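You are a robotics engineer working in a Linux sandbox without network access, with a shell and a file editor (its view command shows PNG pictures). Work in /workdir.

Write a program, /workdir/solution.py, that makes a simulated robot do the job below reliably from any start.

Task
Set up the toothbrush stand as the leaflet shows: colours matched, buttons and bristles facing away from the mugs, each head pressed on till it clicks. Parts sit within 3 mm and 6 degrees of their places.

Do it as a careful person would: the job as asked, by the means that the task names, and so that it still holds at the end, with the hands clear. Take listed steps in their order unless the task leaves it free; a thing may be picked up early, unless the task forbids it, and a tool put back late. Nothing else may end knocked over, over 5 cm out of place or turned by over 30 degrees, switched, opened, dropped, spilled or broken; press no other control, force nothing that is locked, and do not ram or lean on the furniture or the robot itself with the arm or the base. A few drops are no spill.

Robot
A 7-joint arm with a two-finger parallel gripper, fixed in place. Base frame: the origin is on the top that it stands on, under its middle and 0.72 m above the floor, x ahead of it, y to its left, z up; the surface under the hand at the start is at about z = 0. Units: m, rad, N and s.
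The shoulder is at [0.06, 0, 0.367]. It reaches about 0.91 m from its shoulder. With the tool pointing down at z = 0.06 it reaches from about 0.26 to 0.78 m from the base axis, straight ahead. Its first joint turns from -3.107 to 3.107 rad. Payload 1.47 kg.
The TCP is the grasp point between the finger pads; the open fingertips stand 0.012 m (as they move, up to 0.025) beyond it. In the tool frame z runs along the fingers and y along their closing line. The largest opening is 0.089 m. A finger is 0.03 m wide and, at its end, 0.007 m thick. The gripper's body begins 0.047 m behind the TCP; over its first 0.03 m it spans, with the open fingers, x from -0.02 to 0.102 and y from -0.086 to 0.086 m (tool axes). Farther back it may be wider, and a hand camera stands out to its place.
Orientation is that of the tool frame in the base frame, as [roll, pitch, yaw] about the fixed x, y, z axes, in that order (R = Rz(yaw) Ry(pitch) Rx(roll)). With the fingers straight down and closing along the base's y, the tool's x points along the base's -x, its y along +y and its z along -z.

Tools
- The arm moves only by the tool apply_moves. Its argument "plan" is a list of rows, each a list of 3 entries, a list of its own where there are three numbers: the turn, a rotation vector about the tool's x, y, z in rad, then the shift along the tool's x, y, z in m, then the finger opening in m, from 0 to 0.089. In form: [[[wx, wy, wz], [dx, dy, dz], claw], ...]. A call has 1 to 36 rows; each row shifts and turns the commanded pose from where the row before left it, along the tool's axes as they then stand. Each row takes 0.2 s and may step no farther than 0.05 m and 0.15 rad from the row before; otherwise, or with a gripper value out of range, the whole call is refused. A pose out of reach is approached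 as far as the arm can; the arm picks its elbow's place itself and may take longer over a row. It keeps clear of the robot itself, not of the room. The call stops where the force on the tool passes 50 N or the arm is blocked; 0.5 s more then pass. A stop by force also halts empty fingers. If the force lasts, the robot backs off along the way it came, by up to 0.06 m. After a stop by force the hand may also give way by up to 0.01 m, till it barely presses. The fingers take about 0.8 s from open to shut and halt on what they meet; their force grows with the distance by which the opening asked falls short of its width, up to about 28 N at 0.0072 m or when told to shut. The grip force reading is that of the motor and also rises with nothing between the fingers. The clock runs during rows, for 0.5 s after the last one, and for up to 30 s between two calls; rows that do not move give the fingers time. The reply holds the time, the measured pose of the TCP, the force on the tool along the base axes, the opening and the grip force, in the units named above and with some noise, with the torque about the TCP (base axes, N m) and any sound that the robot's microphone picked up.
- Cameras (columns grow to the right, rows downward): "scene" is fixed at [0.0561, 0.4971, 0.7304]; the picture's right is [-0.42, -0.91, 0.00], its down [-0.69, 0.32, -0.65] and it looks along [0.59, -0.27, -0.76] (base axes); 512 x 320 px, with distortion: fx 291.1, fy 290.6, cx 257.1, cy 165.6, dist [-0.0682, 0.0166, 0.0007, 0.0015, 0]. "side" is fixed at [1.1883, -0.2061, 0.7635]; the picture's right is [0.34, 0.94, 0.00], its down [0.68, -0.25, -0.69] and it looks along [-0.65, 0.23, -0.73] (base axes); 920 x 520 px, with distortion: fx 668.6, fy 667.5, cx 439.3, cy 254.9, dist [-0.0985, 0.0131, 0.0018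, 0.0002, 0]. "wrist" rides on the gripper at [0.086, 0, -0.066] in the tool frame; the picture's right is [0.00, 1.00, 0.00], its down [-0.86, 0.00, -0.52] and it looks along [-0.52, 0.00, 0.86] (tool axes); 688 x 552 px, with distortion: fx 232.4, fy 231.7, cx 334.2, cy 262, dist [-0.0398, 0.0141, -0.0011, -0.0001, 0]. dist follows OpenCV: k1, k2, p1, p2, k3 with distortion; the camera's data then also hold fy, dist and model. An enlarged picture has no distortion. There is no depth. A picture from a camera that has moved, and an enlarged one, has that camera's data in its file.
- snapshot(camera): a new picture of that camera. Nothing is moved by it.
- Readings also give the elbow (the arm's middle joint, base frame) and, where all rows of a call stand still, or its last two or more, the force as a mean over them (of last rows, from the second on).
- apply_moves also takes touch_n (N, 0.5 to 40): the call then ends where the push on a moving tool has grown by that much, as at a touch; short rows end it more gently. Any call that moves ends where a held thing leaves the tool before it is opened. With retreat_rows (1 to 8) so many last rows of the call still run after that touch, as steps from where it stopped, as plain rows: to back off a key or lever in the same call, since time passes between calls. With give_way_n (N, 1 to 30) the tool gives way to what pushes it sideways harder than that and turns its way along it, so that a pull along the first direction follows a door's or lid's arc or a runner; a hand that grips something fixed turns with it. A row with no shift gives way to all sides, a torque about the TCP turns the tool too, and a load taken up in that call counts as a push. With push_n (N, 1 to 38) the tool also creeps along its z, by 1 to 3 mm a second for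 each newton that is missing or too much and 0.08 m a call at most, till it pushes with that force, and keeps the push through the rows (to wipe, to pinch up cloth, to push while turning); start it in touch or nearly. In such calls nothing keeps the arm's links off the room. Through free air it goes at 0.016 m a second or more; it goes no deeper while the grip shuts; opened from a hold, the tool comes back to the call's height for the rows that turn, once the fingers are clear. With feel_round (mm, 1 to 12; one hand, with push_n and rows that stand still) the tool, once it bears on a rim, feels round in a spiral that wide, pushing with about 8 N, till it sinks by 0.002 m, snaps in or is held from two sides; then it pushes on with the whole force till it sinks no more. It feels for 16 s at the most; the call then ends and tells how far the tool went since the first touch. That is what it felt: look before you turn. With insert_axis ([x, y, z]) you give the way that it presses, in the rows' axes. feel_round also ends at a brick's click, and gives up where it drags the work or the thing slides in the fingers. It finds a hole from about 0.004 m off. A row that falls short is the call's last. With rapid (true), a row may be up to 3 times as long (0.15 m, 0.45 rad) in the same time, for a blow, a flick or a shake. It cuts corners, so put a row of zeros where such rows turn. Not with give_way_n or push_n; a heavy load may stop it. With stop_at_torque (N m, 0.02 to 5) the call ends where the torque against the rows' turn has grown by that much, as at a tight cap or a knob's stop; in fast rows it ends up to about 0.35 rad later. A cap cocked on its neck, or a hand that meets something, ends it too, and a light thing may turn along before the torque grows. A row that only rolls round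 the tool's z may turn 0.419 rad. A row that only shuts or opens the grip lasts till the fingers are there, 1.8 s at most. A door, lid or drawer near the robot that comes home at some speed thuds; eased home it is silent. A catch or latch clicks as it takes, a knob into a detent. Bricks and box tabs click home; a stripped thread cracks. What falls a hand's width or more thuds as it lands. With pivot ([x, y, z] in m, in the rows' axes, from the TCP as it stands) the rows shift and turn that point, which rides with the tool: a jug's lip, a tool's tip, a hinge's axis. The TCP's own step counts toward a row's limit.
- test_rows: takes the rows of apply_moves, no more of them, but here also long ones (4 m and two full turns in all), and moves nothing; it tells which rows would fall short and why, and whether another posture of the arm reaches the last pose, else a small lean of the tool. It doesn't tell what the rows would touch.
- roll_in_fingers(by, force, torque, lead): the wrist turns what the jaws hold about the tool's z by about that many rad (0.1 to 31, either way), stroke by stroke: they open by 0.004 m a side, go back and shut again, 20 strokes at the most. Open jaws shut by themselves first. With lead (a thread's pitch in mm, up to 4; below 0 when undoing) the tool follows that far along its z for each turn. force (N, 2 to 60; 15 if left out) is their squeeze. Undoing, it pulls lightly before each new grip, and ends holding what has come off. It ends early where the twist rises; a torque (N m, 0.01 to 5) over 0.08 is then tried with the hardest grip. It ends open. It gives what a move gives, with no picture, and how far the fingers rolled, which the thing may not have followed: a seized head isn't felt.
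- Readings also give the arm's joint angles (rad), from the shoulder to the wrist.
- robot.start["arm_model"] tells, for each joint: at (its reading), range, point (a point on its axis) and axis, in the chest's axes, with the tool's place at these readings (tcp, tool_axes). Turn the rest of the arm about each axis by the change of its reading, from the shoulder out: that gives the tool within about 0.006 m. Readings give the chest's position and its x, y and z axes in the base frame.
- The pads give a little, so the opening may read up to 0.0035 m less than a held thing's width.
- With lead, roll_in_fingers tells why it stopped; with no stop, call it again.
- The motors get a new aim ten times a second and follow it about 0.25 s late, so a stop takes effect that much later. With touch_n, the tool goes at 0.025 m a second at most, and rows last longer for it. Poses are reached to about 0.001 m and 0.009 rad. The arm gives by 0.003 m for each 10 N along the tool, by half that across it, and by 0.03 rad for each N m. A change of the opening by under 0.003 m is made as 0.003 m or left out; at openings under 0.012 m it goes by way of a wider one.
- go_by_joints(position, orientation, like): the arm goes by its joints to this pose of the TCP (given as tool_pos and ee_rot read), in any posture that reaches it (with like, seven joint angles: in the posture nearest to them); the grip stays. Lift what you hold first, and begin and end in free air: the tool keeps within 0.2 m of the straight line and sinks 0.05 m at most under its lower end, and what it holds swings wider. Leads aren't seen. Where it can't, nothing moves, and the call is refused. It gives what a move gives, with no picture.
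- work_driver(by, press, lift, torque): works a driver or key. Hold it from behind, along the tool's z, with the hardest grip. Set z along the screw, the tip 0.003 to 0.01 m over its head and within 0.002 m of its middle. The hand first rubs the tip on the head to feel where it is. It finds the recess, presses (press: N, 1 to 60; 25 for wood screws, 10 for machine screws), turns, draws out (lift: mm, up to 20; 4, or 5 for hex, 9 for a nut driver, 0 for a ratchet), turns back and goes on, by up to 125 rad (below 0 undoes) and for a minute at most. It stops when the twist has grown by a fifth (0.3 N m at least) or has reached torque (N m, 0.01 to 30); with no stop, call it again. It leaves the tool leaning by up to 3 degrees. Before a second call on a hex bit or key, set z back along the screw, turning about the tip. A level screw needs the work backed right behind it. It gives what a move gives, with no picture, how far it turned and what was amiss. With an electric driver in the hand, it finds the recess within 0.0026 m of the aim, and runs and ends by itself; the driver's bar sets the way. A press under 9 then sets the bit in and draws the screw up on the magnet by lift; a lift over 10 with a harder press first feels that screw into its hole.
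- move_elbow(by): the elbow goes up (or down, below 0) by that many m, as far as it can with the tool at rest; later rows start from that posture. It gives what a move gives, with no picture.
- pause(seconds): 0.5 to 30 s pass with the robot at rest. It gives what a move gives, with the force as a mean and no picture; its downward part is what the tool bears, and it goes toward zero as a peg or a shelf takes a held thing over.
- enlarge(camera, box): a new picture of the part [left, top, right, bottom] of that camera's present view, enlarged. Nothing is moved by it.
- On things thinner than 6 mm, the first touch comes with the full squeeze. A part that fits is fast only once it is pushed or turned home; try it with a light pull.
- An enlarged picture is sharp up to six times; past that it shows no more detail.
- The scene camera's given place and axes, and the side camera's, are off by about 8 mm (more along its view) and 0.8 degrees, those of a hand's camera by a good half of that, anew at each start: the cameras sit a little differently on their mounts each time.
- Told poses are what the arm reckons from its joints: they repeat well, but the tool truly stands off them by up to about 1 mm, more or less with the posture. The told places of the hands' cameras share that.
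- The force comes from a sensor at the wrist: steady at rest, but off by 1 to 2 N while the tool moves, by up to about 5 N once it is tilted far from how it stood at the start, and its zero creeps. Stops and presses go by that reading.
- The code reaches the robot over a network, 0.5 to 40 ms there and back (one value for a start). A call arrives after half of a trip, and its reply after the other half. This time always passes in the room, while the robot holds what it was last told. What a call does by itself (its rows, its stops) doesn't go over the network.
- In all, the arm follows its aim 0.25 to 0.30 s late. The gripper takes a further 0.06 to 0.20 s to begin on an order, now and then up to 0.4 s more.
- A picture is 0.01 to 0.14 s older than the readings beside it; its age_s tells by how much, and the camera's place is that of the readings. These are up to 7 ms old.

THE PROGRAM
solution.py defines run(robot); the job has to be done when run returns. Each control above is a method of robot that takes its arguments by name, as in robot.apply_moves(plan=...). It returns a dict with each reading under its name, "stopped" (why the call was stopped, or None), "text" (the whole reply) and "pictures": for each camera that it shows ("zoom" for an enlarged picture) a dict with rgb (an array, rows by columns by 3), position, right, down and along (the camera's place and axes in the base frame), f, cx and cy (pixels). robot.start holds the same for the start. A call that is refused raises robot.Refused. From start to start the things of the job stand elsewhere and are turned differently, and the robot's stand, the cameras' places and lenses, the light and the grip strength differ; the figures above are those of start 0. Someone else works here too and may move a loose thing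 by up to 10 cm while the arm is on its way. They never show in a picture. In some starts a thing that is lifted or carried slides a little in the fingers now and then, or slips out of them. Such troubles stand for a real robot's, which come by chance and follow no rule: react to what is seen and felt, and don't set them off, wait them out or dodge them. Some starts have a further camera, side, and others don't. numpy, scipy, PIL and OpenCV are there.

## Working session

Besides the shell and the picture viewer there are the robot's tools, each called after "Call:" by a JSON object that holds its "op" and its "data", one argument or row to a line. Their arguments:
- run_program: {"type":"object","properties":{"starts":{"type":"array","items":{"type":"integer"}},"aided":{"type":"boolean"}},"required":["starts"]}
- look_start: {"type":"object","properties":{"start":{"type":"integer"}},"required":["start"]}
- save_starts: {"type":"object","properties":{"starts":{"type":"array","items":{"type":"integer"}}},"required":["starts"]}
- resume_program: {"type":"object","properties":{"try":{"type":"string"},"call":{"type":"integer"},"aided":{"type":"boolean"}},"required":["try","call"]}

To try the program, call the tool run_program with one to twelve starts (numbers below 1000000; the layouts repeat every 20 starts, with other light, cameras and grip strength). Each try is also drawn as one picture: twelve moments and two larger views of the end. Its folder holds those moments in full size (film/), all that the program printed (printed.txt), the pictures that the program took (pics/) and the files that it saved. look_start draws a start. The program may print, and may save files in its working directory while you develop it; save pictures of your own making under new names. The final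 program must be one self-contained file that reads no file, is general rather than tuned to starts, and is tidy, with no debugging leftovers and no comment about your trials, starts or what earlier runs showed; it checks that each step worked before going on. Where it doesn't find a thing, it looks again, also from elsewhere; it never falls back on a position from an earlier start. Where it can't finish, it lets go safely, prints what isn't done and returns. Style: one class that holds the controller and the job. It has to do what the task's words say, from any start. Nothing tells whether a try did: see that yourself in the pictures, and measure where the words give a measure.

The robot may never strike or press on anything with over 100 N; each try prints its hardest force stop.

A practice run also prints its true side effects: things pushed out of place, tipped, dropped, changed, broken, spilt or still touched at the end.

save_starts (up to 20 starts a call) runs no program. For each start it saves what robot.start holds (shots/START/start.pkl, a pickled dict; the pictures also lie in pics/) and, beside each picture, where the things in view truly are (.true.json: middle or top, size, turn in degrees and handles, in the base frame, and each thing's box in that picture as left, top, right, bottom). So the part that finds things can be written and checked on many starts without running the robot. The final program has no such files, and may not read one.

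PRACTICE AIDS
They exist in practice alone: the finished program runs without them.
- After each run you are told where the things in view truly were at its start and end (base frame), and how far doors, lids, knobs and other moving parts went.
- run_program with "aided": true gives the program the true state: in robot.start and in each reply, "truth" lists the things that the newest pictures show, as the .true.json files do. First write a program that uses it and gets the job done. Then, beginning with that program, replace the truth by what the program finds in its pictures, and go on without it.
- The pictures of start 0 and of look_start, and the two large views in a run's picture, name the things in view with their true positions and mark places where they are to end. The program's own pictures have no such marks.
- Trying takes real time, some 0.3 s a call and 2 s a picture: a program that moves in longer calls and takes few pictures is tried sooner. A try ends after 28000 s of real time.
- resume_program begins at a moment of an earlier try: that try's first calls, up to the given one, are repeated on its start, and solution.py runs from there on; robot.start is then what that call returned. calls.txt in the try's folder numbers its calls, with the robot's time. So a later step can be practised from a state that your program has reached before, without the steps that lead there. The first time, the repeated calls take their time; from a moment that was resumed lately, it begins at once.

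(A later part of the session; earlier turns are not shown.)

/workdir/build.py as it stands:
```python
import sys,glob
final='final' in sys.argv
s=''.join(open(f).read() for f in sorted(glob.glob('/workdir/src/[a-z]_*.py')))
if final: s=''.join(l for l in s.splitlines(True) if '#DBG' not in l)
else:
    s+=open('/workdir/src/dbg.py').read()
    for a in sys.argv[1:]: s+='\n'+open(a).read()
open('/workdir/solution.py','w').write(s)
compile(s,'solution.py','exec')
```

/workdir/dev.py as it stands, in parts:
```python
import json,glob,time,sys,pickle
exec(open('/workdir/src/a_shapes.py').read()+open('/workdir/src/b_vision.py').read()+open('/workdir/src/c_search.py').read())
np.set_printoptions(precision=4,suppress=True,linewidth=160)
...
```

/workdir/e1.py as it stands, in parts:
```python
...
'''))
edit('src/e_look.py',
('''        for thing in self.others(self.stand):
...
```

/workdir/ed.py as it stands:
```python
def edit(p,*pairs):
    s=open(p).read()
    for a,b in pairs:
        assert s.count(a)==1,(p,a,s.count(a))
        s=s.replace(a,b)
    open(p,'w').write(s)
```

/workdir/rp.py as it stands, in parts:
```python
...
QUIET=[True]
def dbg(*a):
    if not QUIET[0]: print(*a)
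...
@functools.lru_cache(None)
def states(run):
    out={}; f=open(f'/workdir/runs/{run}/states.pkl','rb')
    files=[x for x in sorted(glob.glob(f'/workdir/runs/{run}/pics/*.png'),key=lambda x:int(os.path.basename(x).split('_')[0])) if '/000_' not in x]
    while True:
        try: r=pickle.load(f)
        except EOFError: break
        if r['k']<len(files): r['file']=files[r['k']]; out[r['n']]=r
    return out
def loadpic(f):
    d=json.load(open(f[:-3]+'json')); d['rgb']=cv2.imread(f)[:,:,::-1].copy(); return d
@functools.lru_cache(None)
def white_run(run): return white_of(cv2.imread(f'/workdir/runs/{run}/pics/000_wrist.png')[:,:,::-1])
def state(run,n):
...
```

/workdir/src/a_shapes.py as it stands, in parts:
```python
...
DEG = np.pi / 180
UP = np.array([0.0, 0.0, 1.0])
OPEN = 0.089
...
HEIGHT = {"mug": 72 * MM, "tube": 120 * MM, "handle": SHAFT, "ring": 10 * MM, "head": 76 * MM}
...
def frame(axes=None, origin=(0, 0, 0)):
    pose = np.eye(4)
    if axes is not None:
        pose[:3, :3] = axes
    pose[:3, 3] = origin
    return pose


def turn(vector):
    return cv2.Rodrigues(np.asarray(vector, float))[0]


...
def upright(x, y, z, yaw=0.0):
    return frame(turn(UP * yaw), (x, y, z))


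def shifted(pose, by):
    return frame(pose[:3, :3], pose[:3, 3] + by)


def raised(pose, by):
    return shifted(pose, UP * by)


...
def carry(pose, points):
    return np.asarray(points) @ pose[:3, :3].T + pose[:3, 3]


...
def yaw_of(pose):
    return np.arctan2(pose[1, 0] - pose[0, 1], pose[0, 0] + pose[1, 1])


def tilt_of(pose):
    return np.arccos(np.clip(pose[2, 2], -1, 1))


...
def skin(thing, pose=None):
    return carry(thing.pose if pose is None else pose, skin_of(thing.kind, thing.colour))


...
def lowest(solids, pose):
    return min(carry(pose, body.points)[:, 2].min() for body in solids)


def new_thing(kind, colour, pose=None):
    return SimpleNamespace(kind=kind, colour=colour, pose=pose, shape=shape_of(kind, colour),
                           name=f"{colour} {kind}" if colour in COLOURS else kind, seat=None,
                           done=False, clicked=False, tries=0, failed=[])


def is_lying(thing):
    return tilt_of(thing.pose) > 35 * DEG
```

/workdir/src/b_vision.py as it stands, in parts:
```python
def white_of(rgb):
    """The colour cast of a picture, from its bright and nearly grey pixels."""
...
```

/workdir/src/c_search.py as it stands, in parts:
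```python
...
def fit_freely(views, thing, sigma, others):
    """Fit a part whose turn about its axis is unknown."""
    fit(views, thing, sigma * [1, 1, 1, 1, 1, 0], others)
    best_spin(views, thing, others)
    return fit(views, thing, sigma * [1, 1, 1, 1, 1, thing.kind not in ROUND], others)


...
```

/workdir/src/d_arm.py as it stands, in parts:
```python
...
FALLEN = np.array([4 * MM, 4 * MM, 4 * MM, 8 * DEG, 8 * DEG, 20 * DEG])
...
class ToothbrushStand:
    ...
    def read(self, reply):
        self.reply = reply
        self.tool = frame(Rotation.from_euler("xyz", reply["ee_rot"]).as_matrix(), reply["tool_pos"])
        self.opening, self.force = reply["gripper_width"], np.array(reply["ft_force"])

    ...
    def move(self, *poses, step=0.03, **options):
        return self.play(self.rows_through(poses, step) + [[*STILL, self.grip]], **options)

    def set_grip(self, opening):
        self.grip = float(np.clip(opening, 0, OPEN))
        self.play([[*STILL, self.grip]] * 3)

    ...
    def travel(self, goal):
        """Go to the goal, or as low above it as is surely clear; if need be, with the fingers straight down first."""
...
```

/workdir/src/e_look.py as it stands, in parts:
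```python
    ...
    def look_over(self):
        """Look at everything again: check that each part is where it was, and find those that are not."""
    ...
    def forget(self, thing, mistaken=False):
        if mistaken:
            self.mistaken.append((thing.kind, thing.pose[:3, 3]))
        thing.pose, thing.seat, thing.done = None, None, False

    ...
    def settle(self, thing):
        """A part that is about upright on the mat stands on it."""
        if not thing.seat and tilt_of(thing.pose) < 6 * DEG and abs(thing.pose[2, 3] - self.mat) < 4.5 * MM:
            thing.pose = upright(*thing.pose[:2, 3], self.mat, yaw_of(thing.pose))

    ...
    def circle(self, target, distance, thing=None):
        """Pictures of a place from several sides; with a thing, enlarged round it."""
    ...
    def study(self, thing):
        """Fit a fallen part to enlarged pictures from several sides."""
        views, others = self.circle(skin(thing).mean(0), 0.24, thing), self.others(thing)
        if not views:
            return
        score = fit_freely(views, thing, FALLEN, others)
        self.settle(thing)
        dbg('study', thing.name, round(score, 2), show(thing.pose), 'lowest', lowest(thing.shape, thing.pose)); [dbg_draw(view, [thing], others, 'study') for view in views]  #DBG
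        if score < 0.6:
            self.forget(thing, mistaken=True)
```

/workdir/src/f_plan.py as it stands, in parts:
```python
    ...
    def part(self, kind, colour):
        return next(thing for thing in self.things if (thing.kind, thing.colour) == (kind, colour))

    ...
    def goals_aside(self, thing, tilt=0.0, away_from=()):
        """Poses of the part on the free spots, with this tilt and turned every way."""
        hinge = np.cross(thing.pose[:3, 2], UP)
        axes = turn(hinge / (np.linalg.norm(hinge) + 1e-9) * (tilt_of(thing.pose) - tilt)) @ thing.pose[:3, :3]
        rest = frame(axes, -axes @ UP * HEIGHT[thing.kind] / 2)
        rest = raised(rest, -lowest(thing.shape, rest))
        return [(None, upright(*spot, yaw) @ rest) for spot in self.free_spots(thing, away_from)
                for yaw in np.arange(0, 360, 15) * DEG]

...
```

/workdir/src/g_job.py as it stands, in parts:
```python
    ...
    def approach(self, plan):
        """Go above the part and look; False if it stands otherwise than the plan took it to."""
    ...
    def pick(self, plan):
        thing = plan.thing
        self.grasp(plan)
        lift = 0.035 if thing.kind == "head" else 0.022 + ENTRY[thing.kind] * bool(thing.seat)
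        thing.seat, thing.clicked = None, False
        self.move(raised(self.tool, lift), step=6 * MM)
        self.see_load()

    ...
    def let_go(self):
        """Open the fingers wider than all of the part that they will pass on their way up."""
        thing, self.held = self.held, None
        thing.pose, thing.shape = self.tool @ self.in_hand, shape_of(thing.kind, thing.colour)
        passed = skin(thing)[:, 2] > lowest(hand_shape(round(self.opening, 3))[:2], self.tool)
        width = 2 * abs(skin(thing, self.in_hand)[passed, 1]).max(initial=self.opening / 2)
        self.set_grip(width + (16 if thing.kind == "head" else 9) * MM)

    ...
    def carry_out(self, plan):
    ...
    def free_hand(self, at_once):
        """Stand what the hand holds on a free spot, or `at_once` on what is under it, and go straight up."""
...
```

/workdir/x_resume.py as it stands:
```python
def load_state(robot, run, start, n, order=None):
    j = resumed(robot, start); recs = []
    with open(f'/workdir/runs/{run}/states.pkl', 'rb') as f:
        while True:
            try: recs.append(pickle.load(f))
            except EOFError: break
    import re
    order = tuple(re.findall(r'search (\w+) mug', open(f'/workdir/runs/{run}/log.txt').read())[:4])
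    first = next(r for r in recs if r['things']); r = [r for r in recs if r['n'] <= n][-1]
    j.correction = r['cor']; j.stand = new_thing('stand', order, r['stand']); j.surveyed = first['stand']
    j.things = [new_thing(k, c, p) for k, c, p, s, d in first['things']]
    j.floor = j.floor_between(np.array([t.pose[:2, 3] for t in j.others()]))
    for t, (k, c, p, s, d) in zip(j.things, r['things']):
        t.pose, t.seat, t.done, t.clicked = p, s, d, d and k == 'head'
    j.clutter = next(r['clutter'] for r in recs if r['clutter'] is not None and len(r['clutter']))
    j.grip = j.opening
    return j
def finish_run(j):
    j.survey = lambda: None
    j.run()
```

Call:
{"op": "resume_program", "data": {
  "try": "runs/016_start413",
  "call": 53
}}

```text
start 413: the program ran to its end; ended at 556 s after 191 calls; force stops 0; side effects: none; picture: runs/022_start413/film.png
truly, at the start (base frame, m): blue tooth mug middle [0.595, -0.408, 0.044], turned -10.0 degrees; blue toothbrush handle middle [0.244, 0.004, 0.084], turned 140.0 degrees; blue marker ring middle [0.689, -0.084, 0.013], turned 143.0 degrees; pink tooth mug middle [0.552, -0.304, 0.044], turned 136.0 degrees; pink toothbrush handle middle [0.187, 0.06, 0.084], turned 152.0 degrees; pink marker ring middle [0.617, -0.037, 0.013], turned 176.0 degrees; green tooth mug middle [0.71, -0.284, 0.044], turned 28.0 degrees; green toothbrush handle middle [0.304, 0.064, 0.084], turned 149.0 degrees; green marker ring middle [0.515, -0.029, 0.013], turned -79.0 degrees; yellow tooth mug middle [0.632, -0.229, 0.044], turned -112.0 degrees; yellow toothbrush handle middle [0.247, 0.12, 0.084], turned 118.0 degrees; yellow marker ring middle [0.648, -0.015, 0.013], turned -129.0 degrees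; stand-up toothpaste middle [0.335, -0.139, 0.068], turned 51.0 degrees; brush head middle [0.765, -0.21, 0.046], turned 156.0 degrees; brush head middle [0.723, -0.168, 0.046], turned 121.0 degrees; brush head middle [0.68, -0.125, 0.046], turned 149.0 degrees
truly, at the end (base frame, m): blue tooth mug middle [0.515, -0.213, 0.062], turned 5.0 degrees; blue toothbrush handle middle [0.244, 0.004, 0.084], turned 140.0 degrees; blue marker ring middle [0.689, -0.084, 0.013], turned 143.0 degrees; pink tooth mug middle [0.465, -0.164, 0.062], turned 165.0 degrees; pink toothbrush handle middle [0.187, 0.06, 0.084], turned 152.0 degrees; pink marker ring middle [0.617, -0.037, 0.013], turned 176.0 degrees; green tooth mug middle [0.415, -0.114, 0.062], turned -132.0 degrees; green toothbrush handle middle [0.304, 0.064, 0.084], turned 149.0 degrees; green marker ring middle [0.515, -0.029, 0.013], turned -79.0 degrees; yellow tooth mug middle [0.632, -0.229, 0.044], turned -112.0 degrees; yellow toothbrush handle middle [0.247, 0.12, 0.084], turned 118.0 degrees; yellow marker ring middle [0.648, -0.015, 0.013], turned -129.0 degrees; stand-up toothpaste middle [0.335, -0.139, 0.068], turned 51.0 degrees; brush head middle [0.765, -0.21, 0.046], turned 156.0 degrees; brush head middle [0.723, -0.168, 0.046], turned 121.0 degrees; brush head middle [0.68, -0.125, 0.046], turned 149.0 degrees
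the green mug is not where it was
Not done: yellow mug, blue handle, pink handle, green handle, yellow handle, blue ring, pink ring, green ring, yellow ring, tube, head, head, head, head
```

```bash
cd /workdir && grep -v "  >\|still there" runs/022_start413/log.txt | cut -c1-170 | head -150
```

```text
[138|c18] stand 0.9980694980694981
[138|c18]   .    cand green mug None 0.35 (746.7,-377.2,8.0) yaw 0.0 tilt 0.0
[138|c18]   .    cand green mug None 0.26 (754.2,-345.3,8.0) yaw 0.0 tilt 0.0
[138|c18]   .    cand green mug None 0.58 (763.8,-360.9,8.0) yaw 0.0 tilt 0.0
[138|c18]   .    cand green mug green 0.51 (414.2,-115.5,29.2) yaw 135.2 tilt 3.1
[138|c18]   .    cand green mug None 0.09 (450.1,-115.3,33.4) yaw 16.0 tilt 110.1
[138|c18]   .    cand green mug None 0.49 (768.6,-317.7,40.2) yaw -21.6 tilt 103.7
[138|c18]   .    cand green mug None 0.43 (745.4,-354.6,19.4) yaw -20.8 tilt 103.5
[138|c18]   .    cand green mug None 0.34 (434.8,-80.8,46.8) yaw -5.8 tilt 133.2
[138|c18]   .    cand green mug None 0.07 (432.8,-85.7,31.1) yaw -16.6 tilt 107.1
[138|c18]   .    cand green mug None 0.15 (751.7,-313.9,16.7) yaw 2.2 tilt 89.5
[138|c18] search green mug None 0.58 None
[175|c26]   .    cand green mug None 0.5 (741.1,-385.0,8.0) yaw -0.0 tilt 0.0
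[175|c26]   .    cand green mug None 0.64 (757.6,-365.0,8.0) yaw -0.0 tilt 0.0
[175|c26]   .    cand green mug None 0.27 (712.6,-374.5,8.0) yaw -0.0 tilt 0.0
[175|c26]   .    cand green mug green 0.15 (417.2,-114.0,26.0) yaw 135.2 tilt 0.0
[175|c26]   .    cand green mug None 1.25 (737.1,-401.8,17.7) yaw -8.4 tilt 77.6
[175|c26]   .    cand green mug None 0.83 (769.3,-350.2,-3.8) yaw 10.1 tilt 58.9
[175|c26]   .    cand green mug None 1.2 (765.4,-342.9,19.1) yaw -21.0 tilt 82.6
[175|c26]   .    cand green mug None 1.27 (729.6,-398.8,22.3) yaw 17.9 tilt 84.4
[175|c26]   .    cand green mug None 1.27 (737.1,-401.7,17.8) yaw -1.8 tilt 77.7
[175|c26]   .    cand green mug None 0.82 (775.6,-350.6,19.5) yaw -0.4 tilt 69.4
[175|c26] search green mug None 1.27 (737.1,-401.7,17.8) yaw -1.8 tilt 77.7
[215|c35] study green mug 0.96 (737.1,-400.5,16.8) yaw -1.9 tilt 73.9 lowest -0.01041687597042485
[215|c35] PLAN green mug None 4.1 lean -1.0 heading 222 (634.6,-356.0,35.2) yaw -1.9 tilt 73.9
[215|c35] detour
[262|c40] sight green mug 0.86 (736.3,-400.1,19.0) yaw -2.1 tilt 76.7 d[-0.8, 0.3, 2.2] r[-2.4, 1.3, -0.3]
[267|c43] sight green mug 0.92 (737.6,-396.3,21.2) yaw -3.0 tilt 80.5 d[1.3, 3.8, 2.2] r[-3.3, 2.0, -1.1]
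[272|c47] load green mug 1.2 1.2 (739.1,-394.9,43.4) yaw -3.0 tilt 79.9 change d[2.5, 0.6, -1.7] r[-0.4, 0.6, -0.0]
[275|c49] load green mug 1.3 1.3 (634.2,-356.5,75.1) yaw -2.6 tilt 74.7 change d[-0.8, -0.4, 0.7] r[-0.5, -0.4, -0.0]
[277|c51] load green mug 1.34 1.34 (634.0,-355.4,40.5) yaw -1.2 tilt 73.8 change d[0.3, -0.3, 0.5] r[0.4, -0.0, 0.0]
[280|c53] entry d[0.7, -0.6, -1.3] r[-0.1, -0.3, -0.2]
[281|c54] down d[-0.1, 0.7, -3.1] r[0.2, 0.1, 0.2]
[285|c57] sight green mug 0.73 (639.3,-355.8,33.9) yaw -4.7 tilt 74.9 d[4.8, -0.6, 1.9] r[-0.5, 1.5, -3.9]
[285|c57] PLAN green mug None 1.3 lean 0.7 heading 65 (605.0,-370.0,8.0) yaw -16.6 tilt 0.0
[299|c61] sight green mug 0.42 (634.0,-357.5,29.8) yaw -8.5 tilt 74.9 d[-0.5, -2.3, -2.2] r[0.3, 2.7, -8.8]
[299|c61] SETBACK the green mug is not where it was
[319|c71] elbow 0.055200083656278154
[327|c78] stand 0.9991071428571429
[327|c78]   .    cand green mug None 0.41 (655.3,-342.9,8.0) yaw 0.0 tilt 0.0
[327|c78]   .    cand green mug None 0.44 (668.1,-328.3,8.0) yaw 0.0 tilt 0.0
[327|c78]   .    cand green mug None 0.31 (440.6,-92.1,8.0) yaw -0.0 tilt 0.0
[327|c78]   .    cand green mug green 0.55 (413.5,-114.7,29.1) yaw 135.2 tilt 2.9
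[327|c78]   .    cand green mug None 1.1 (645.3,-362.7,23.6) yaw -2.7 tilt 74.6
[327|c78]   .    cand green mug None 0.84 (676.1,-310.4,10.4) yaw -4.7 tilt 63.8
[327|c78]   .    cand green mug None 1.26 (642.4,-364.1,25.1) yaw -16.0 tilt 81.0
[327|c78]   .    cand green mug None 1.82 (676.1,-304.1,34.8) yaw 19.1 tilt 93.1
[327|c78]   .    cand green mug None 1.81 (675.8,-303.9,35.2) yaw -5.2 tilt 93.5
[327|c78]   .    cand green mug None 1.79 (675.9,-303.9,35.1) yaw 22.1 tilt 93.6
[327|c78] search green mug None 1.82 (676.1,-304.1,34.8) yaw 19.1 tilt 93.1
[357|c86] study green mug 1.78 (674.9,-304.4,36.5) yaw 19.3 tilt 93.4 lowest 0.008025628152294566
[357|c86] PLAN green mug None 2.7 lean 1.1 heading 222 (667.5,-293.6,36.5) yaw 19.3 tilt 93.4
[357|c86] detour
[389|c88] elbow 0.06374175691739992
[397|c91] sight green mug 1.83 (675.1,-303.7,36.2) yaw 19.0 tilt 93.6 d[0.2, 0.7, -0.3] r[0.2, -0.1, -0.2]
[402|c94] sight green mug 1.63 (675.2,-303.3,35.8) yaw 18.9 tilt 93.2 d[0.1, 0.3, -0.4] r[-0.3, 0.2, -0.1]
[405|c97] load green mug 1.61 1.61 (675.5,-304.3,57.7) yaw 18.6 tilt 93.2 change d[-0.2, 0.4, 0.3] r[0.2, -0.0, 0.0]
[407|c99] load green mug 1.58 1.58 (666.8,-293.2,67.7) yaw 19.3 tilt 93.2 change d[0.1, -0.4, 0.1] r[-0.2, -0.1, -0.0]
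[410|c101] load green mug 1.61 1.61 (668.2,-293.9,41.5) yaw 19.6 tilt 93.2 change d[0.2, 0.2, 0.0] r[-0.2, 0.1, -0.0]
[412|c103] entry d[0.2, 0.1, -1.1] r[-0.2, -0.2, 0.3]
[414|c104] down d[0.4, 0.1, -1.2] r[-0.1, 0.1, 0.3]
[418|c107] sight green mug 1.82 (671.5,-296.0,36.3) yaw 18.9 tilt 93.7 d[3.8, -2.6, 1.2] r[0.4, -0.2, -0.5]
[418|c107] PLAN green mug None 4.0 lean 0.9 heading 222 (650.0,-325.0,8.0) yaw 33.9 tilt 0.0
[425|c108] elbow 0.051311344228930966
[429|c111] sight green mug 1.84 (671.7,-296.6,37.4) yaw 19.0 tilt 93.4 d[0.3, -0.6, 1.0] r[-0.2, 0.1, 0.1]
[434|c114] sight green mug 1.72 (671.6,-296.4,37.6) yaw 19.1 tilt 93.8 d[-0.1, 0.3, 0.2] r[0.4, -0.2, 0.1]
[437|c117] load green mug 1.49 1.49 (672.6,-295.4,58.7) yaw 19.2 tilt 95.7 change d[1.0, 1.1, 0.9] r[-0.6, 1.9, 0.0]
[443|c119] load green mug 1.55 1.55 (650.6,-326.1,83.3) yaw 33.4 tilt 2.4 change d[-0.9, 0.3, -0.1] r[0.7, -2.2, -0.0]
[446|c121] load green mug 1.42 1.42 (649.5,-324.6,13.9) yaw 33.8 tilt 0.6 change d[0.0, -0.1, 0.3] r[0.2, -0.5, 0.0]
[449|c123] entry d[-0.3, -0.4, 2.8] r[0.5, -0.1, 0.1]
[449|c123] down d[-0.3, -0.4, 2.8] r[0.5, -0.1, 0.1]
[449|c124] load green mug 1.44 1.44 (649.8,-324.5,10.8) yaw 33.9 tilt 0.8 change d[0.1, -0.1, -0.3] r[0.2, 0.2, -0.0]
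[453|c127] sight green mug 1.28 (650.5,-324.0,8.0) yaw 33.9 tilt 0.0 d[0.7, 0.5, -0.0] r[-0.0, -0.0, 0.0]
[453|c127] PLAN pink mug pink 0.0 lean -0.0 heading 75 (466.9,-163.3,26.0) yaw 30.2 tilt 0.0
[453|c127] detour
[471|c132] sight pink mug 1.71 (552.5,-304.7,8.0) yaw 0.0 tilt 0.0 d[-1.7, -1.9, -0.0] r[0.0, -0.0, -0.0]
[475|c135] sight pink mug 1.47 (552.2,-305.7,8.0) yaw -0.0 tilt 0.0 d[-0.4, -1.0, -0.0] r[0.0, 0.0, -0.0]
[479|c139] load pink mug 1.65 1.65 (553.4,-304.8,30.3) yaw 0.0 tilt 0.7 change d[-0.9, -0.3, -0.3] r[-0.3, -0.6, -0.0]
[483|c141] load pink mug 1.68 1.68 (466.2,-164.2,141.1) yaw 30.2 tilt 0.6 change d[0.3, 0.2, 0.4] r[-0.3, 0.5, -0.0]
[487|c143] seat stand 1.61 (487.6,-93.3,25.6) yaw 135.2 tilt 0.0 change d[-0.2, -0.8, -0.4] r[0.0, 0.0, -0.0]
[487|c144] load pink mug 1.59 1.59 (467.0,-163.2,39.7) yaw 30.1 tilt 0.2 change d[-0.8, -0.3, -0.1] r[0.0, -0.4, 0.0]
[490|c146] entry d[-0.6, 0.1, -1.3] r[0.1, -0.0, -0.1]
[493|c147] down d[-0.3, -0.3, -0.1] r[-0.0, -0.0, -0.1]
[496|c150] placed pink mug [1.58, 1.54, 1.5] 1.58 (466.7,-164.2,25.6) yaw 30.1 tilt 0.3 d[0.1, -0.2, -0.1] r[0.3, 0.0, -105.1]
[496|c150] RESULT pink mug pink
[496|c150] PLAN green mug green 0.1 lean -0.0 heading 120 (416.9,-114.8,25.7) yaw 45.2 tilt 0.0
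[505|c154] sight green mug 1.74 (651.6,-326.3,8.0) yaw 33.9 tilt 0.0 d[1.1, -2.3, -0.0] r[0.0, 0.0, 0.0]
[510|c157] sight green mug 1.48 (651.7,-326.3,8.0) yaw 33.9 tilt 0.0 d[0.1, -0.0, -0.0] r[-0.0, -0.0, -0.0]
[513|c160] load green mug 1.72 1.72 (651.5,-326.4,29.6) yaw 33.9 tilt 0.4 change d[-0.4, 0.4, 0.4] r[-0.1, -0.4, 0.0]
[519|c162] load green mug 1.66 1.66 (416.0,-114.6,136.2) yaw 45.2 tilt 0.4 change d[0.1, 0.2, 0.2] r[-0.1, 0.2, -0.0]
[523|c164] seat stand 1.82 (488.2,-92.7,25.5) yaw 135.2 tilt 0.0 change d[0.4, -0.1, -0.5] r[-0.0, -0.0, -0.1]
[523|c165] load green mug 1.41 1.41 (417.0,-114.7,40.1) yaw 45.2 tilt 0.4 change d[-0.3, 0.2, -0.0] r[-0.2, -0.2, 0.0]
[526|c167] entry d[0.6, 0.2, -1.0] r[0.4, 0.1, -0.0]
[529|c168] down d[-0.1, 0.3, -0.3] r[-0.3, -0.1, -0.0]
[532|c171] placed green mug [1.59, 1.55, 1.51] 1.59 (417.2,-113.7,25.5) yaw 45.2 tilt 0.2 d[-0.3, 0.4, -0.1] r[0.1, 0.2, -90.0]
[532|c171] RESULT green mug green
[556|c187] stand 0.979213963963964
```

View /workdir/runs/022_start413/film.png

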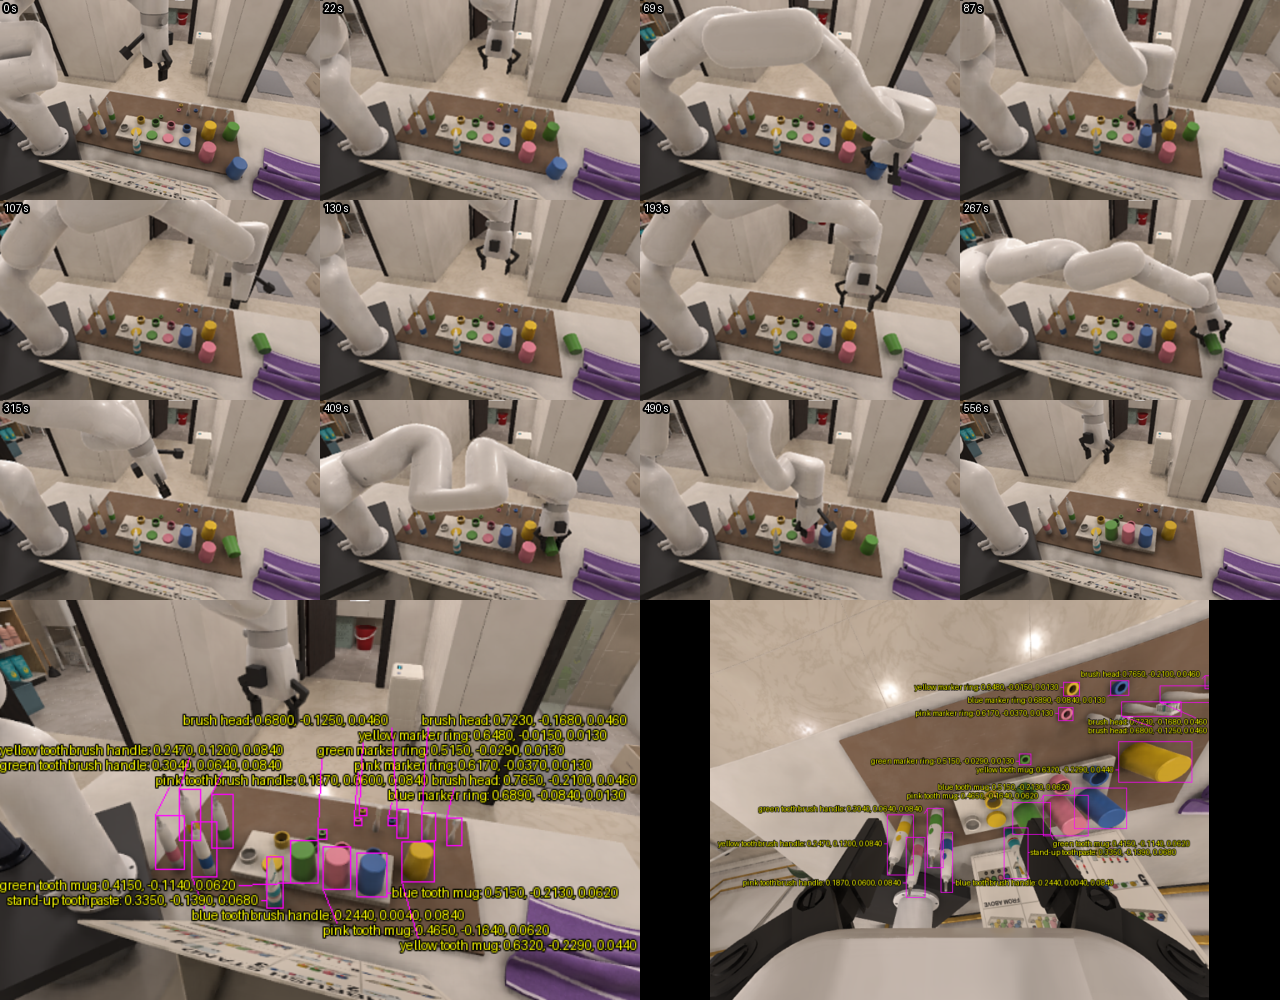

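```bash
cd /workdir && grep -c leant runs/022_start413/log.txt; python - <<'E'
from ed import edit
edit('src/a_shapes.py',
('''def is_lying(thing):
''','''def tipped(thing, tilt):
    """The part's pose after it is swung about its middle to this tilt."""
    hinge, half = np.cross(thing.pose[:3, 2], UP) + [1e-9, 0, 0], UP * HEIGHT[thing.kind] / 2
    axes = turn(hinge / np.linalg.norm(hinge) * (tilt_of(thing.pose) - tilt)) @ thing.pose[:3, :3]
    return frame(axes, carry(thing.pose, half) - axes @ half)


def is_lying(thing):
'''))
edit('src/f_plan.py',
('''        hinge = np.cross(thing.pose[:3, 2], UP)
        axes = turn(hinge / (np.linalg.norm(hinge) + 1e-9) * (tilt_of(thing.pose) - tilt)) @ thing.pose[:3, :3]
        rest = frame(axes, -axes @ UP * HEIGHT[thing.kind] / 2)
        rest = raised(rest, -lowest(thing.shape, rest))
''','''        rest = tipped(thing, tilt)
        rest = shifted(rest, -np.r_[carry(rest, UP * HEIGHT[thing.kind] / 2)[:2], lowest(thing.shape, rest)])
'''))
edit('src/e_look.py',
('''        """Fit a fallen part to enlarged pictures from several sides."""
        views, others = self.circle(skin(thing).mean(0), 0.24, thing), self.others(thing)
        if not views:
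            return
        score = fit_freely(views, thing, FALLEN, others)
        self.settle(thing)
''','''        """Fit a fallen part to enlarged pictures from several sides, also lying flat and either way round."""
        views, others, found = self.circle(skin(thing).mean(0), 0.24, thing), self.others(thing), []
        if not views:
            return
        for thing.pose in (thing.pose, tipped(thing, 90 * DEG), tipped(thing, -90 * DEG)):
            found.append((fit_freely(views, thing, FALLEN, others), thing.pose))
        score, thing.pose = max(found, key=lambda entry: entry[0])
        self.settle(thing)
'''))
E
cat > t37.py <<'E'
from sr import *
run='022_start413'; S=states(run); ns=[k for k in sorted(S) if 27<=k<=35]; print(ns)
j,_=state(run,ns[0]); j.stand=new_thing('stand',('blue','pink','green','yellow'),j.stand.pose); t=j.part('mug','green')
views=[state(run,k)[1] for k in ns]; j.circle=lambda *a: views; QUIET[0]=False; j.study(t)
E
ls runs/022_start413/pics | head -5; python - <<'E'
import re
s=open('/workdir/rp.py').read()
print(s[s.index('def states'):s.index('def loadpic')])
E
```

```text
0
072_wrist.json
072_wrist.png
073_zoom.json
073_zoom.png
076_wrist.json
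def states(run):
    out={}; f=open(f'/workdir/runs/{run}/states.pkl','rb')
    files=[x for x in sorted(glob.glob(f'/workdir/runs/{run}/pics/*.png'),key=lambda x:int(os.path.basename(x).split('_')[0])) if '/000_' not in x]
    while True:
        try: r=pickle.load(f)
        except EOFError: break
        if r['k']<len(files): r['file']=files[r['k']]; out[r['n']]=r
    return out
```

```bash
cd /workdir && python - <<'E'
from ed import edit
edit('rp.py',("def white_run(run): return white_of(cv2.imread(f'/workdir/runs/{run}/pics/000_wrist.png')[:,:,::-1])",
"def white_run(run): return next(iter(states(run).values()))['white']"))
E
python t37.py
cat > x_a.py <<'E'
def run(robot):
    global lying_grasps
    j = load_state(robot, '016_start413', 413, 22); j.set_grip(OPEN)
    all_grasps = lying_grasps
    def only(test):
        return lambda t: [(c, g, w) for c, g, w in all_grasps(t) if test(c, g, w)]
    head = [t for t in j.things if t.kind == 'head'][0]
    for t in (j.part('mug', 'yellow'), head):
        try:
            plan = j.plan(t, j.goals_aside(t, (93 if t.kind == 'mug' else 90) * DEG)); j.carry_out(plan)
        except Setback as e:
            dbg('SETBACK', e); j.free_hand(False); j.look_over()
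        for far in (0, 1):
            try:
                if t.pose is None: j.look_over()
                lying_grasps = only(lambda c, g, w: w > 0.07 and (not far or abs((t.pose @ g)[2, 0]) > 0.45))
                plan = j.plan(t, j.goals_aside(t, tilt_of(t.pose), away_from=(t,)))
                if plan: j.carry_out(plan)
                else: dbg('NO PLAN')
            except Setback as e:
                dbg('SETBACK', e); j.free_hand(False); j.look_over()
        lying_grasps = all_grasps
    nxt = j.next_plan
    j.next_plan = lambda: nxt() if any(is_lying(t) for t in j.others()) else None
    finish_run(j)
E
python build.py x_resume.py x_a.py; sed -n 18,24p runs/016_start413/calls.txt
```

```text
[29, 31, 33, 35]
study green mug 1.73 (769.1,-342.8,28.4) yaw -7.0 tilt 93.7 lowest -0.0006274311228548594
18 25.4 s enlarge
19 28.8 s apply_moves
20 28.8 s snapshot
21 62.8 s apply_moves
22 62.9 s snapshot
23 64.5 s apply_moves
24 64.5 s enlarge
```

Call:
{"op": "resume_program", "data": {
  "try": "runs/016_start413",
  "call": 20
}}

```text
start 413: the program crashed; ended at 132 s after 62 calls; force stops 0; side effects: none; picture: runs/023_start413/film.png
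truly, at the start (base frame, m): blue tooth mug middle [0.595, -0.408, 0.044], turned -10.0 degrees; blue toothbrush handle middle [0.244, 0.004, 0.084], turned 140.0 degrees; blue marker ring middle [0.689, -0.084, 0.013], turned 143.0 degrees; pink tooth mug middle [0.552, -0.304, 0.044], turned 136.0 degrees; pink toothbrush handle middle [0.187, 0.06, 0.084], turned 152.0 degrees; pink marker ring middle [0.617, -0.037, 0.013], turned 176.0 degrees; green tooth mug middle [0.71, -0.284, 0.044], turned 28.0 degrees; green toothbrush handle middle [0.304, 0.064, 0.084], turned 149.0 degrees; green marker ring middle [0.515, -0.029, 0.013], turned -79.0 degrees; yellow tooth mug middle [0.632, -0.229, 0.044], turned -112.0 degrees; yellow toothbrush handle middle [0.247, 0.12, 0.084], turned 118.0 degrees; yellow marker ring middle [0.648, -0.015, 0.013], turned -129.0 degrees; stand-up toothpaste middle [0.335, -0.139, 0.068], turned 51.0 degrees; brush head middle [0.765, -0.21, 0.046], turned 156.0 degrees; brush head middle [0.723, -0.168, 0.046], turned 121.0 degrees; brush head middle [0.68, -0.125, 0.046], turned 149.0 degrees
truly, at the end (base frame, m): blue tooth mug middle [0.595, -0.408, 0.044], turned -10.0 degrees; blue toothbrush handle middle [0.244, 0.004, 0.083], turned 140.0 degrees; blue marker ring middle [0.689, -0.084, 0.013], turned 143.0 degrees; pink tooth mug middle [0.552, -0.304, 0.044], turned 136.0 degrees; pink toothbrush handle middle [0.187, 0.06, 0.083], turned 152.0 degrees; pink marker ring middle [0.617, -0.037, 0.013], turned 176.0 degrees; green tooth mug middle [0.71, -0.284, 0.044], turned 28.0 degrees; green toothbrush handle middle [0.304, 0.064, 0.083], turned 149.0 degrees; green marker ring middle [0.515, -0.029,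 0.013], turned -79.0 degrees; yellow tooth mug middle [0.619, -0.251, 0.035], turned -105.0 degrees; yellow toothbrush handle middle [0.247, 0.12, 0.083], turned 118.0 degrees; yellow marker ring middle [0.648, -0.015, 0.013], turned -129.0 degrees; stand-up toothpaste middle [0.335, -0.139, 0.068], turned 51.0 degrees; brush head middle [0.765, -0.21, 0.046], turned 156.0 degrees; brush head middle [0.723, -0.168, 0.046], turned 121.0 degrees; brush head middle [0.68, -0.125, 0.046], turned 149.0 degrees
Traceback (most recent call last):
  File "solution.py", line 1864, in run
    plan = j.plan(t, j.goals_aside(t, (93 if t.kind == 'mug' else 90) * DEG)); j.carry_out(plan)
                                                                               ~~~~~~~~~~~^^^^^^
  File "solution.py", line 1718, in carry_out
    thing = plan.thing
            ^^^^^^^^^^
AttributeError: 'NoneType' object has no attribute 'thing'
```

```bash
cd /workdir && cut -c1-190 runs/023_start413/log.txt | grep -v "cand"
```

```text
[31|c1]   > 3  [0.4917, 0.1178, 0.2691] F [0.0, 0.0, -0.1] w 0.0888 0.1 q [0.0, -0.0, 0.3, 2.2, -0.0, 0.9, -0.2] 
[31|c1] PLAN yellow mug None 6.6 lean 0.7 heading 90 (635.0,-316.0,36.3) yaw 0.0 tilt 93.0
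[43|c2]   > 26  [0.633, -0.234, 0.1963] F [0.1, -0.3, -0.2] w 0.068 0.1 q [-0.6, 1.0, -0.0, 0.9, 0.6, 1.6, 0.9] 
[45|c4]   > 5  [0.6342, -0.234, 0.1296] F [0.3, -0.2, -0.1] w 0.068 0.0 q [-0.6, 1.1, -0.0, 0.9, 0.6, 1.5, 0.8] 
[45|c5] sight yellow mug 1.52 (633.3,-229.8,8.0) yaw -0.0 tilt 0.0 d[-1.1, -2.4, -0.0] r[-0.0, 0.0, -0.0]
[46|c6]   > 2  [0.6338, -0.2375, 0.13] F [0.2, -0.2, 0.0] w 0.068 0.1 q [-0.6, 1.2, -0.0, 0.9, 0.6, 1.6, 0.8] 
[50|c7]   > 16 {'touch_n': 5} [0.6335, -0.2364, 0.0717] F [0.3, -0.3, -0.1] w 0.068 0.1 q [-0.6, 1.3, -0.0, 0.8, 0.6, 1.5, 0.8] 
[50|c8] sight yellow mug 1.04 (632.6,-231.4,8.0) yaw -0.0 tilt 0.0 d[-0.7, -1.6, -0.0] r[0.0, -0.0, -0.0]
[51|c9]   > 2  [0.6322, -0.2381, 0.0718] F [0.2, -0.2, 0.0] w 0.068 0.1 q [-0.6, 1.3, -0.0, 0.8, 0.6, 1.5, 0.8] 
[52|c10]   > 3  [0.6324, -0.2381, 0.072] F [0.4, -0.2, 0.0] w 0.0516 28.0 q [-0.6, 1.3, -0.0, 0.8, 0.6, 1.5, 0.8] 
[54|c11]   > 5  [0.6322, -0.2378, 0.0943] F [0.2, -0.2, -0.6] w 0.0516 27.6 q [-0.6, 1.2, -0.0, 0.9, 0.6, 1.5, 0.8] 
[54|c12] load yellow mug 1.63 1.63 (633.3,-228.7,29.0) yaw -0.4 tilt 0.7 change d[-1.1, -0.9, 2.6] r[0.6, -0.6, -0.0]
[60|c13]   > 26  [0.6352, -0.2499, 0.109] F [-0.2, 0.3, -1.0] w 0.0516 27.6 q [0.6, 1.2, -0.9, 1.7, -0.2, 0.5, 1.8] 
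[60|c13] elbow 0.07138726682876934
[62|c14] load yellow mug 1.73 1.73 (635.6,-315.2,103.6) yaw -0.0 tilt 93.0 change d[-0.8, 0.7, -0.2] r[-0.6, 0.0, 0.0]
[64|c15]   > 11  [0.6341, -0.2513, 0.0473] F [-0.4, 0.3, -1.2] w 0.0516 27.7 q [0.0, 1.0, -0.3, 1.6, -1.1, 0.8, 2.4] 
[64|c16] load yellow mug 1.68 1.68 (634.8,-316.3,42.4) yaw 0.2 tilt 93.6 change d[0.3, -0.0, -0.4] r[0.0, 0.4, 0.0]
[66|c17]   > 3  [0.6347, -0.251, 0.0454] F [-0.3, 0.2, -1.1] w 0.0516 27.6 q [0.0, 1.0, -0.3, 1.6, -1.1, 0.8, 2.3] 
[67|c18]   > 6 {'touch_n': 4} [0.6345, -0.2511, 0.0428] F [-0.1, 0.3, -0.9] w 0.0516 28.1 q [0.0, 1.0, -0.3, 1.6, -1.1, 0.8, 2.3] stopped in row 4: TOUCH
[67|c18] entry d[-0.1, -0.1, 0.8] r[0.1, 0.1, -0.3]
[67|c18] down d[-0.1, -0.1, 0.8] r[0.1, 0.1, -0.3]
[68|c19]   > 3  [0.6345, -0.2511, 0.0427] F [-0.4, 0.2, -0.8] w 0.0656 0.2 q [0.0, 1.0, -0.3, 1.6, -1.1, 0.8, 2.3] 
[71|c20]   > 8  [0.6343, -0.2513, 0.1122] F [-0.3, 0.3, -1.0] w 0.0656 0.1 q [0.0, 0.9, -0.3, 1.7, -1.1, 0.8, 2.3] 
[71|c21] sight yellow mug 1.65 (638.0,-315.7,37.0) yaw 0.3 tilt 93.0 d[3.4, 0.3, -0.1] r[-0.0, 0.0, 0.5]
[71|c21] PLAN yellow mug None 3.3 lean -0.0 heading 360 (578.1,-26.1,36.3) yaw 30.3 tilt 93.0
[77|c22]   > 25  [0.636, -0.2797, 0.1968] F [0.1, 0.1, -0.2] w 0.0875 0.1 q [-0.7, 0.9, 0.5, 1.2, -0.4, 1.2, -0.2] 
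[79|c24]   > 6  [0.6376, -0.2798, 0.1127] F [0.1, -0.1, -0.2] w 0.0875 0.1 q [-0.7, 1.0, 0.4, 1.3, -0.4, 1.1, -0.2] 
[79|c25] sight yellow mug 1.85 (639.2,-315.7,36.2) yaw 0.3 tilt 93.4 d[1.2, -0.0, -0.7] r[-0.4, -0.0, -0.0]
[80|c26]   > 2  [0.6373, -0.2799, 0.1117] F [0.1, -0.2, -0.3] w 0.0875 0.2 q [-0.7, 1.0, 0.4, 1.3, -0.5, 1.1, -0.2] 
[84|c27]   > 18 {'touch_n': 5} [0.6381, -0.2802, 0.0467] F [0.2, -0.1, -0.1] w 0.0875 0.1 q [-0.7, 1.1, 0.4, 1.2, -0.5, 1.0, -0.2] 
[84|c28] sight yellow mug 1.58 (638.9,-316.0,35.8) yaw 1.0 tilt 93.5 d[-0.2, -0.3, -0.4] r[-0.1, 0.0, 0.6]
[86|c29]   > 3  [0.6382, -0.2801, 0.047] F [0.1, 0.0, 0.2] w 0.0716 27.6 q [-0.7, 1.1, 0.4, 1.2, -0.5, 1.0, -0.2] 
[87|c30]   > 5  [0.6381, -0.2805, 0.0683] F [0.1, 0.0, -0.5] w 0.0716 27.4 q [-0.7, 1.1, 0.4, 1.2, -0.5, 1.0, -0.2] 
[87|c31] load yellow mug 1.74 1.74 (640.1,-317.5,57.1) yaw 0.5 tilt 93.6 change d[1.3, 1.2, -0.1] r[-0.1, 0.5, 0.0]
[92|c32]   > 21  [0.5583, 0.0052, 0.0927] F [0.1, -0.2, -0.5] w 0.0713 25.9 q [-0.6, 0.7, 0.6, 2.0, -0.6, 0.8, -0.1] 
[92|c33] load yellow mug 1.77 1.77 (579.2,-27.0,80.9) yaw 30.2 tilt 96.0 change d[0.5, 1.4, 0.1] r[-3.1, 0.4, 0.0]
[95|c34]   > 8  [0.5582, 0.0058, 0.0561] F [0.2, -0.1, -0.3] w 0.0713 26.9 q [-0.5, 0.8, 0.6, 2.0, -0.6, 0.7, -0.1] 
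[95|c35] load yellow mug 1.79 1.79 (578.6,-26.3,42.6) yaw 29.6 tilt 93.1 change d[-0.1, 0.3, -0.0] r[0.2, 0.2, 0.0]
[96|c36]   > 3  [0.558, 0.0058, 0.0525] F [0.1, -0.1, -0.3] w 0.0713 26.4 q [-0.5, 0.8, 0.6, 1.9, -0.6, 0.8, -0.1] 
[98|c37]   > 6 {'touch_n': 4} [0.558, 0.0061, 0.049] F [0.1, 0.4, 0.6] w 0.0713 26.7 q [-0.5, 0.8, 0.6, 1.9, -0.6, 0.7, -0.1] stopped in row 6: TOUCH
[98|c37] entry d[0.2, 0.1, -0.9] r[-0.0, 0.2, -0.1]
[98|c37] down d[0.2, 0.1, -0.9] r[-0.0, 0.2, -0.1]
[99|c38]   > 3  [0.558, 0.0061, 0.049] F [0.2, -0.2, 0.1] w 0.088 0.1 q [-0.5, 0.8, 0.6, 1.9, -0.6, 0.7, -0.1] 
[101|c39]   > 8  [0.558, 0.0069, 0.1114] F [0.2, -0.2, 0.0] w 0.088 0.1 q [-0.6, 0.6, 0.7, 2.0, -0.5, 0.8, -0.1] 
[101|c40] sight yellow mug 1.85 (579.9,-24.6,36.3) yaw 30.2 tilt 93.4 d[1.6, 1.4, 0.9] r[-0.4, -0.2, -0.2]
[101|c40] PLAN yellow mug None 3.8 lean -0.0 heading 360 (655.9,-250.0,36.6) yaw 90.2 tilt 93.4
[106|c41]   > 14  [0.5634, 0.0066, 0.1976] F [0.1, -0.1, 0.0] w 0.088 0.0 q [-0.3, 0.8, 0.6, 1.4, -0.6, 1.7, -0.1] 
[108|c43]   > 6  [0.563, 0.0065, 0.1138] F [-0.1, -0.2, 0.1] w 0.088 0.1 q [-0.3, 0.9, 0.5, 1.4, -0.6, 1.5, -0.1] 
[108|c44] sight yellow mug 1.82 (579.7,-24.5,35.7) yaw 30.5 tilt 93.5 d[-0.2, 0.1, -0.6] r[-0.1, -0.1, 0.3]
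[109|c45]   > 2  [0.5621, 0.0073, 0.1137] F [0.1, -0.1, 0.2] w 0.088 0.0 q [-0.3, 0.9, 0.5, 1.4, -0.6, 1.6, -0.1] 
[113|c46]   > 18 {'touch_n': 5} [0.5625, 0.0073, 0.0493] F [0.1, -0.1, 0.0] w 0.088 0.1 q [-0.2, 1.1, 0.5, 1.4, -0.7, 1.5, -0.1] 
[113|c47] sight yellow mug 1.56 (579.7,-24.7,35.3) yaw 30.1 tilt 93.3 d[-0.0, -0.2, -0.4] r[0.2, 0.1, -0.4]
[114|c48]   > 3  [0.5633, 0.0077, 0.0499] F [0.1, 0.2, 2.6] w 0.0716 27.5 q [-0.2, 1.1, 0.5, 1.4, -0.7, 1.5, -0.1] 
[116|c49]   > 5  [0.563, 0.0078, 0.0716] F [0.1, 0.0, -0.4] w 0.0716 28.0 q [-0.3, 1.0, 0.5, 1.4, -0.6, 1.5, -0.1] 
[116|c50] load yellow mug 1.73 1.73 (580.0,-25.5,55.7) yaw 29.6 tilt 93.1 change d[0.8, 1.1, 1.0] r[0.1, 0.5, -0.0]
[120|c51]   > 19  [0.6179, -0.2478, 0.1368] F [-0.2, 0.1, -1.0] w 0.0716 27.8 q [-0.7, 0.7, 0.5, 1.7, -1.2, 1.0, -1.0] 
[120|c52] load yellow mug 1.72 1.72 (655.7,-250.8,121.5) yaw 90.7 tilt 93.5 change d[-0.7, 0.3, 0.2] r[0.1, -0.3, -0.0]
[124|c53]   > 13  [0.6175, -0.2479, 0.0583] F [-0.3, 0.3, -0.9] w 0.0716 28.3 q [-0.6, 0.9, 0.4, 1.7, -1.3, 0.9, -0.9] 
[124|c54] load yellow mug 1.45 1.45 (655.2,-249.8,43.0) yaw 90.6 tilt 93.5 change d[0.3, -0.1, -0.4] r[-0.1, -0.0, -0.0]
[125|c55]   > 3  [0.6187, -0.2484, 0.055] F [-0.4, 0.2, -0.8] w 0.0716 27.4 q [-0.6, 0.9, 0.4, 1.7, -1.3, 0.9, -0.9] 
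[127|c56]   > 6 {'touch_n': 4} [0.618, -0.2471, 0.0503] F [0.0, 0.1, -0.7] w 0.0716 27.4 q [-0.6, 0.9, 0.4, 1.7, -1.3, 0.9, -0.9] 
[127|c56] entry d[-0.3, 0.8, -1.6] r[0.2, 0.4, -0.3]
[128|c57]   > 3 {'touch_n': 4} [0.618, -0.2472, 0.0501] F [-0.6, -0.1, -0.2] w 0.0716 27.0 q [-0.6, 0.9, 0.4, 1.7, -1.3, 0.9, -0.9] stopped in row 3: TOUCH
[128|c57] down d[-0.3, 0.7, -1.8] r[0.1, 0.1, -0.3]
[130|c58]   > 3  [0.618, -0.2472, 0.0501] F [-0.2, 0.1, -0.6] w 0.0856 0.2 q [-0.6, 0.9, 0.4, 1.7, -1.3, 0.9, -0.9] 
[132|c59]   > 8  [0.6179, -0.2471, 0.1129] F [-0.3, 0.2, -0.7] w 0.0856 0.0 q [-0.6, 0.8, 0.5, 1.7, -1.2, 1.0, -1.0] 
[132|c60] sight yellow mug 1.82 (656.0,-249.8,35.6) yaw 90.5 tilt 93.3 d[0.4, -0.4, 0.9] r[-0.0, 0.0, 0.6]
```

```bash
cd /workdir && cat > x_a.py <<'E'
def run(robot):
    global lying_grasps
    j = load_state(robot, '016_start413', 413, 22); j.set_grip(OPEN)
    all_grasps = lying_grasps
    def only(test):
        return lambda t: [(c, g, w) for c, g, w in all_grasps(t) if test(c, g, w)]
    t = min([t for t in j.things if t.kind == 'head'], key=lambda t: t.pose[0, 3])
    goals = [(None, j.stand.pose @ upright(0.09, -0.1, -0.018, a * DEG)) for a in range(0, 360, 15)]
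    plan = j.plan(t, goals); j.approach(plan); j.pick(plan)
    tool = raised(plan.goal @ plan.grasp, 0.02); j.travel(tool); j.move(tool @ frame(turn([0, -0.6, 0])))
    j.let_go(); j.forget(t); j.free_hand(False); j.look_over()
    try:
        lying_grasps = only(lambda c, g, w: w > 0.07)
        spot = j.stand.pose @ upright(0.0, -0.025 - 0.011, 0)
        along = np.arctan2(*t.pose[1::-1, 2]); rest = tipped(t, tilt_of(t.pose))
        rest = shifted(rest, -np.r_[carry(rest, UP * 0.038)[:2], lowest(t.shape, rest)])
        goals = [(None, upright(*spot[:2, 3], j.mat, yaw_of(spot) - along + k * np.pi) @ rest) for k in (0, 1)]
        dist = globals()['distance_to']
        globals()['distance_to'] = lambda s, p: 1.0 if s is t.shape else dist(s, p)
        plan = j.plan(t, goals) or j.plan(t, j.goals_aside(t, tilt_of(t.pose), away_from=(t,)))
        globals()['distance_to'] = dist
        if plan: j.carry_out(plan)
        else: dbg('NO PLAN')
    except Setback as e:
        dbg('SETBACK', e); j.free_hand(False); j.look_over()
    lying_grasps = all_grasps
    nxt = j.next_plan
    j.next_plan = lambda: nxt() if any(is_lying(t) for t in j.others()) else None
    finish_run(j)
E
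python build.py x_resume.py x_a.py
```

```text
(no output)
```

Call:
{"op": "resume_program", "data": {
  "try": "runs/016_start413",
  "call": 20
}}

```text
start 413: the program ran to its end; ended at 225 s after 99 calls; force stops 0; side effects: none; picture: runs/024_start413/film.png
truly, at the start (base frame, m): blue tooth mug middle [0.595, -0.408, 0.044], turned -10.0 degrees; blue toothbrush handle middle [0.244, 0.004, 0.084], turned 140.0 degrees; blue marker ring middle [0.689, -0.084, 0.013], turned 143.0 degrees; pink tooth mug middle [0.552, -0.304, 0.044], turned 136.0 degrees; pink toothbrush handle middle [0.187, 0.06, 0.084], turned 152.0 degrees; pink marker ring middle [0.617, -0.037, 0.013], turned 176.0 degrees; green tooth mug middle [0.71, -0.284, 0.044], turned 28.0 degrees; green toothbrush handle middle [0.304, 0.064, 0.084], turned 149.0 degrees; green marker ring middle [0.515, -0.029, 0.013], turned -79.0 degrees; yellow tooth mug middle [0.632, -0.229, 0.044], turned -112.0 degrees; yellow toothbrush handle middle [0.247, 0.12, 0.084], turned 118.0 degrees; yellow marker ring middle [0.648, -0.015, 0.013], turned -129.0 degrees; stand-up toothpaste middle [0.335, -0.139, 0.068], turned 51.0 degrees; brush head middle [0.765, -0.21, 0.046], turned 156.0 degrees; brush head middle [0.723, -0.168, 0.046], turned 121.0 degrees; brush head middle [0.68, -0.125, 0.046], turned 149.0 degrees
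truly, at the end (base frame, m): blue tooth mug middle [0.595, -0.408, 0.044], turned -10.0 degrees; blue toothbrush handle middle [0.244, 0.004, 0.083], turned 140.0 degrees; blue marker ring middle [0.689, -0.084, 0.013], turned 143.0 degrees; pink tooth mug middle [0.552, -0.304, 0.044], turned 136.0 degrees; pink toothbrush handle middle [0.187, 0.06, 0.083], turned 152.0 degrees; pink marker ring middle [0.617, -0.037, 0.013], turned 176.0 degrees; green tooth mug middle [0.71, -0.284, 0.044], turned 28.0 degrees; green toothbrush handle middle [0.304, 0.064, 0.083], turned 149.0 degrees; green marker ring middle [0.515, -0.029, 0.013], turned -79.0 degrees; yellow tooth mug middle [0.632, -0.229, 0.044], turned -112.0 degrees; yellow toothbrush handle middle [0.247, 0.12, 0.083], turned 118.0 degrees; yellow marker ring middle [0.648, -0.015, 0.013], turned -129.0 degrees; stand-up toothpaste middle [0.335, -0.139, 0.068], turned 51.0 degrees; brush head middle [0.765, -0.21, 0.046], turned 156.0 degrees; brush head middle [0.723, -0.168, 0.046], turned 121.0 degrees; brush head middle [0.68, -0.125, 0.046], turned 149.0 degrees
Not done: blue mug, pink mug, green mug, yellow mug, blue handle, pink handle, green handle, yellow handle, blue ring, pink ring, green ring, yellow ring, tube, head, head, head, head
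```

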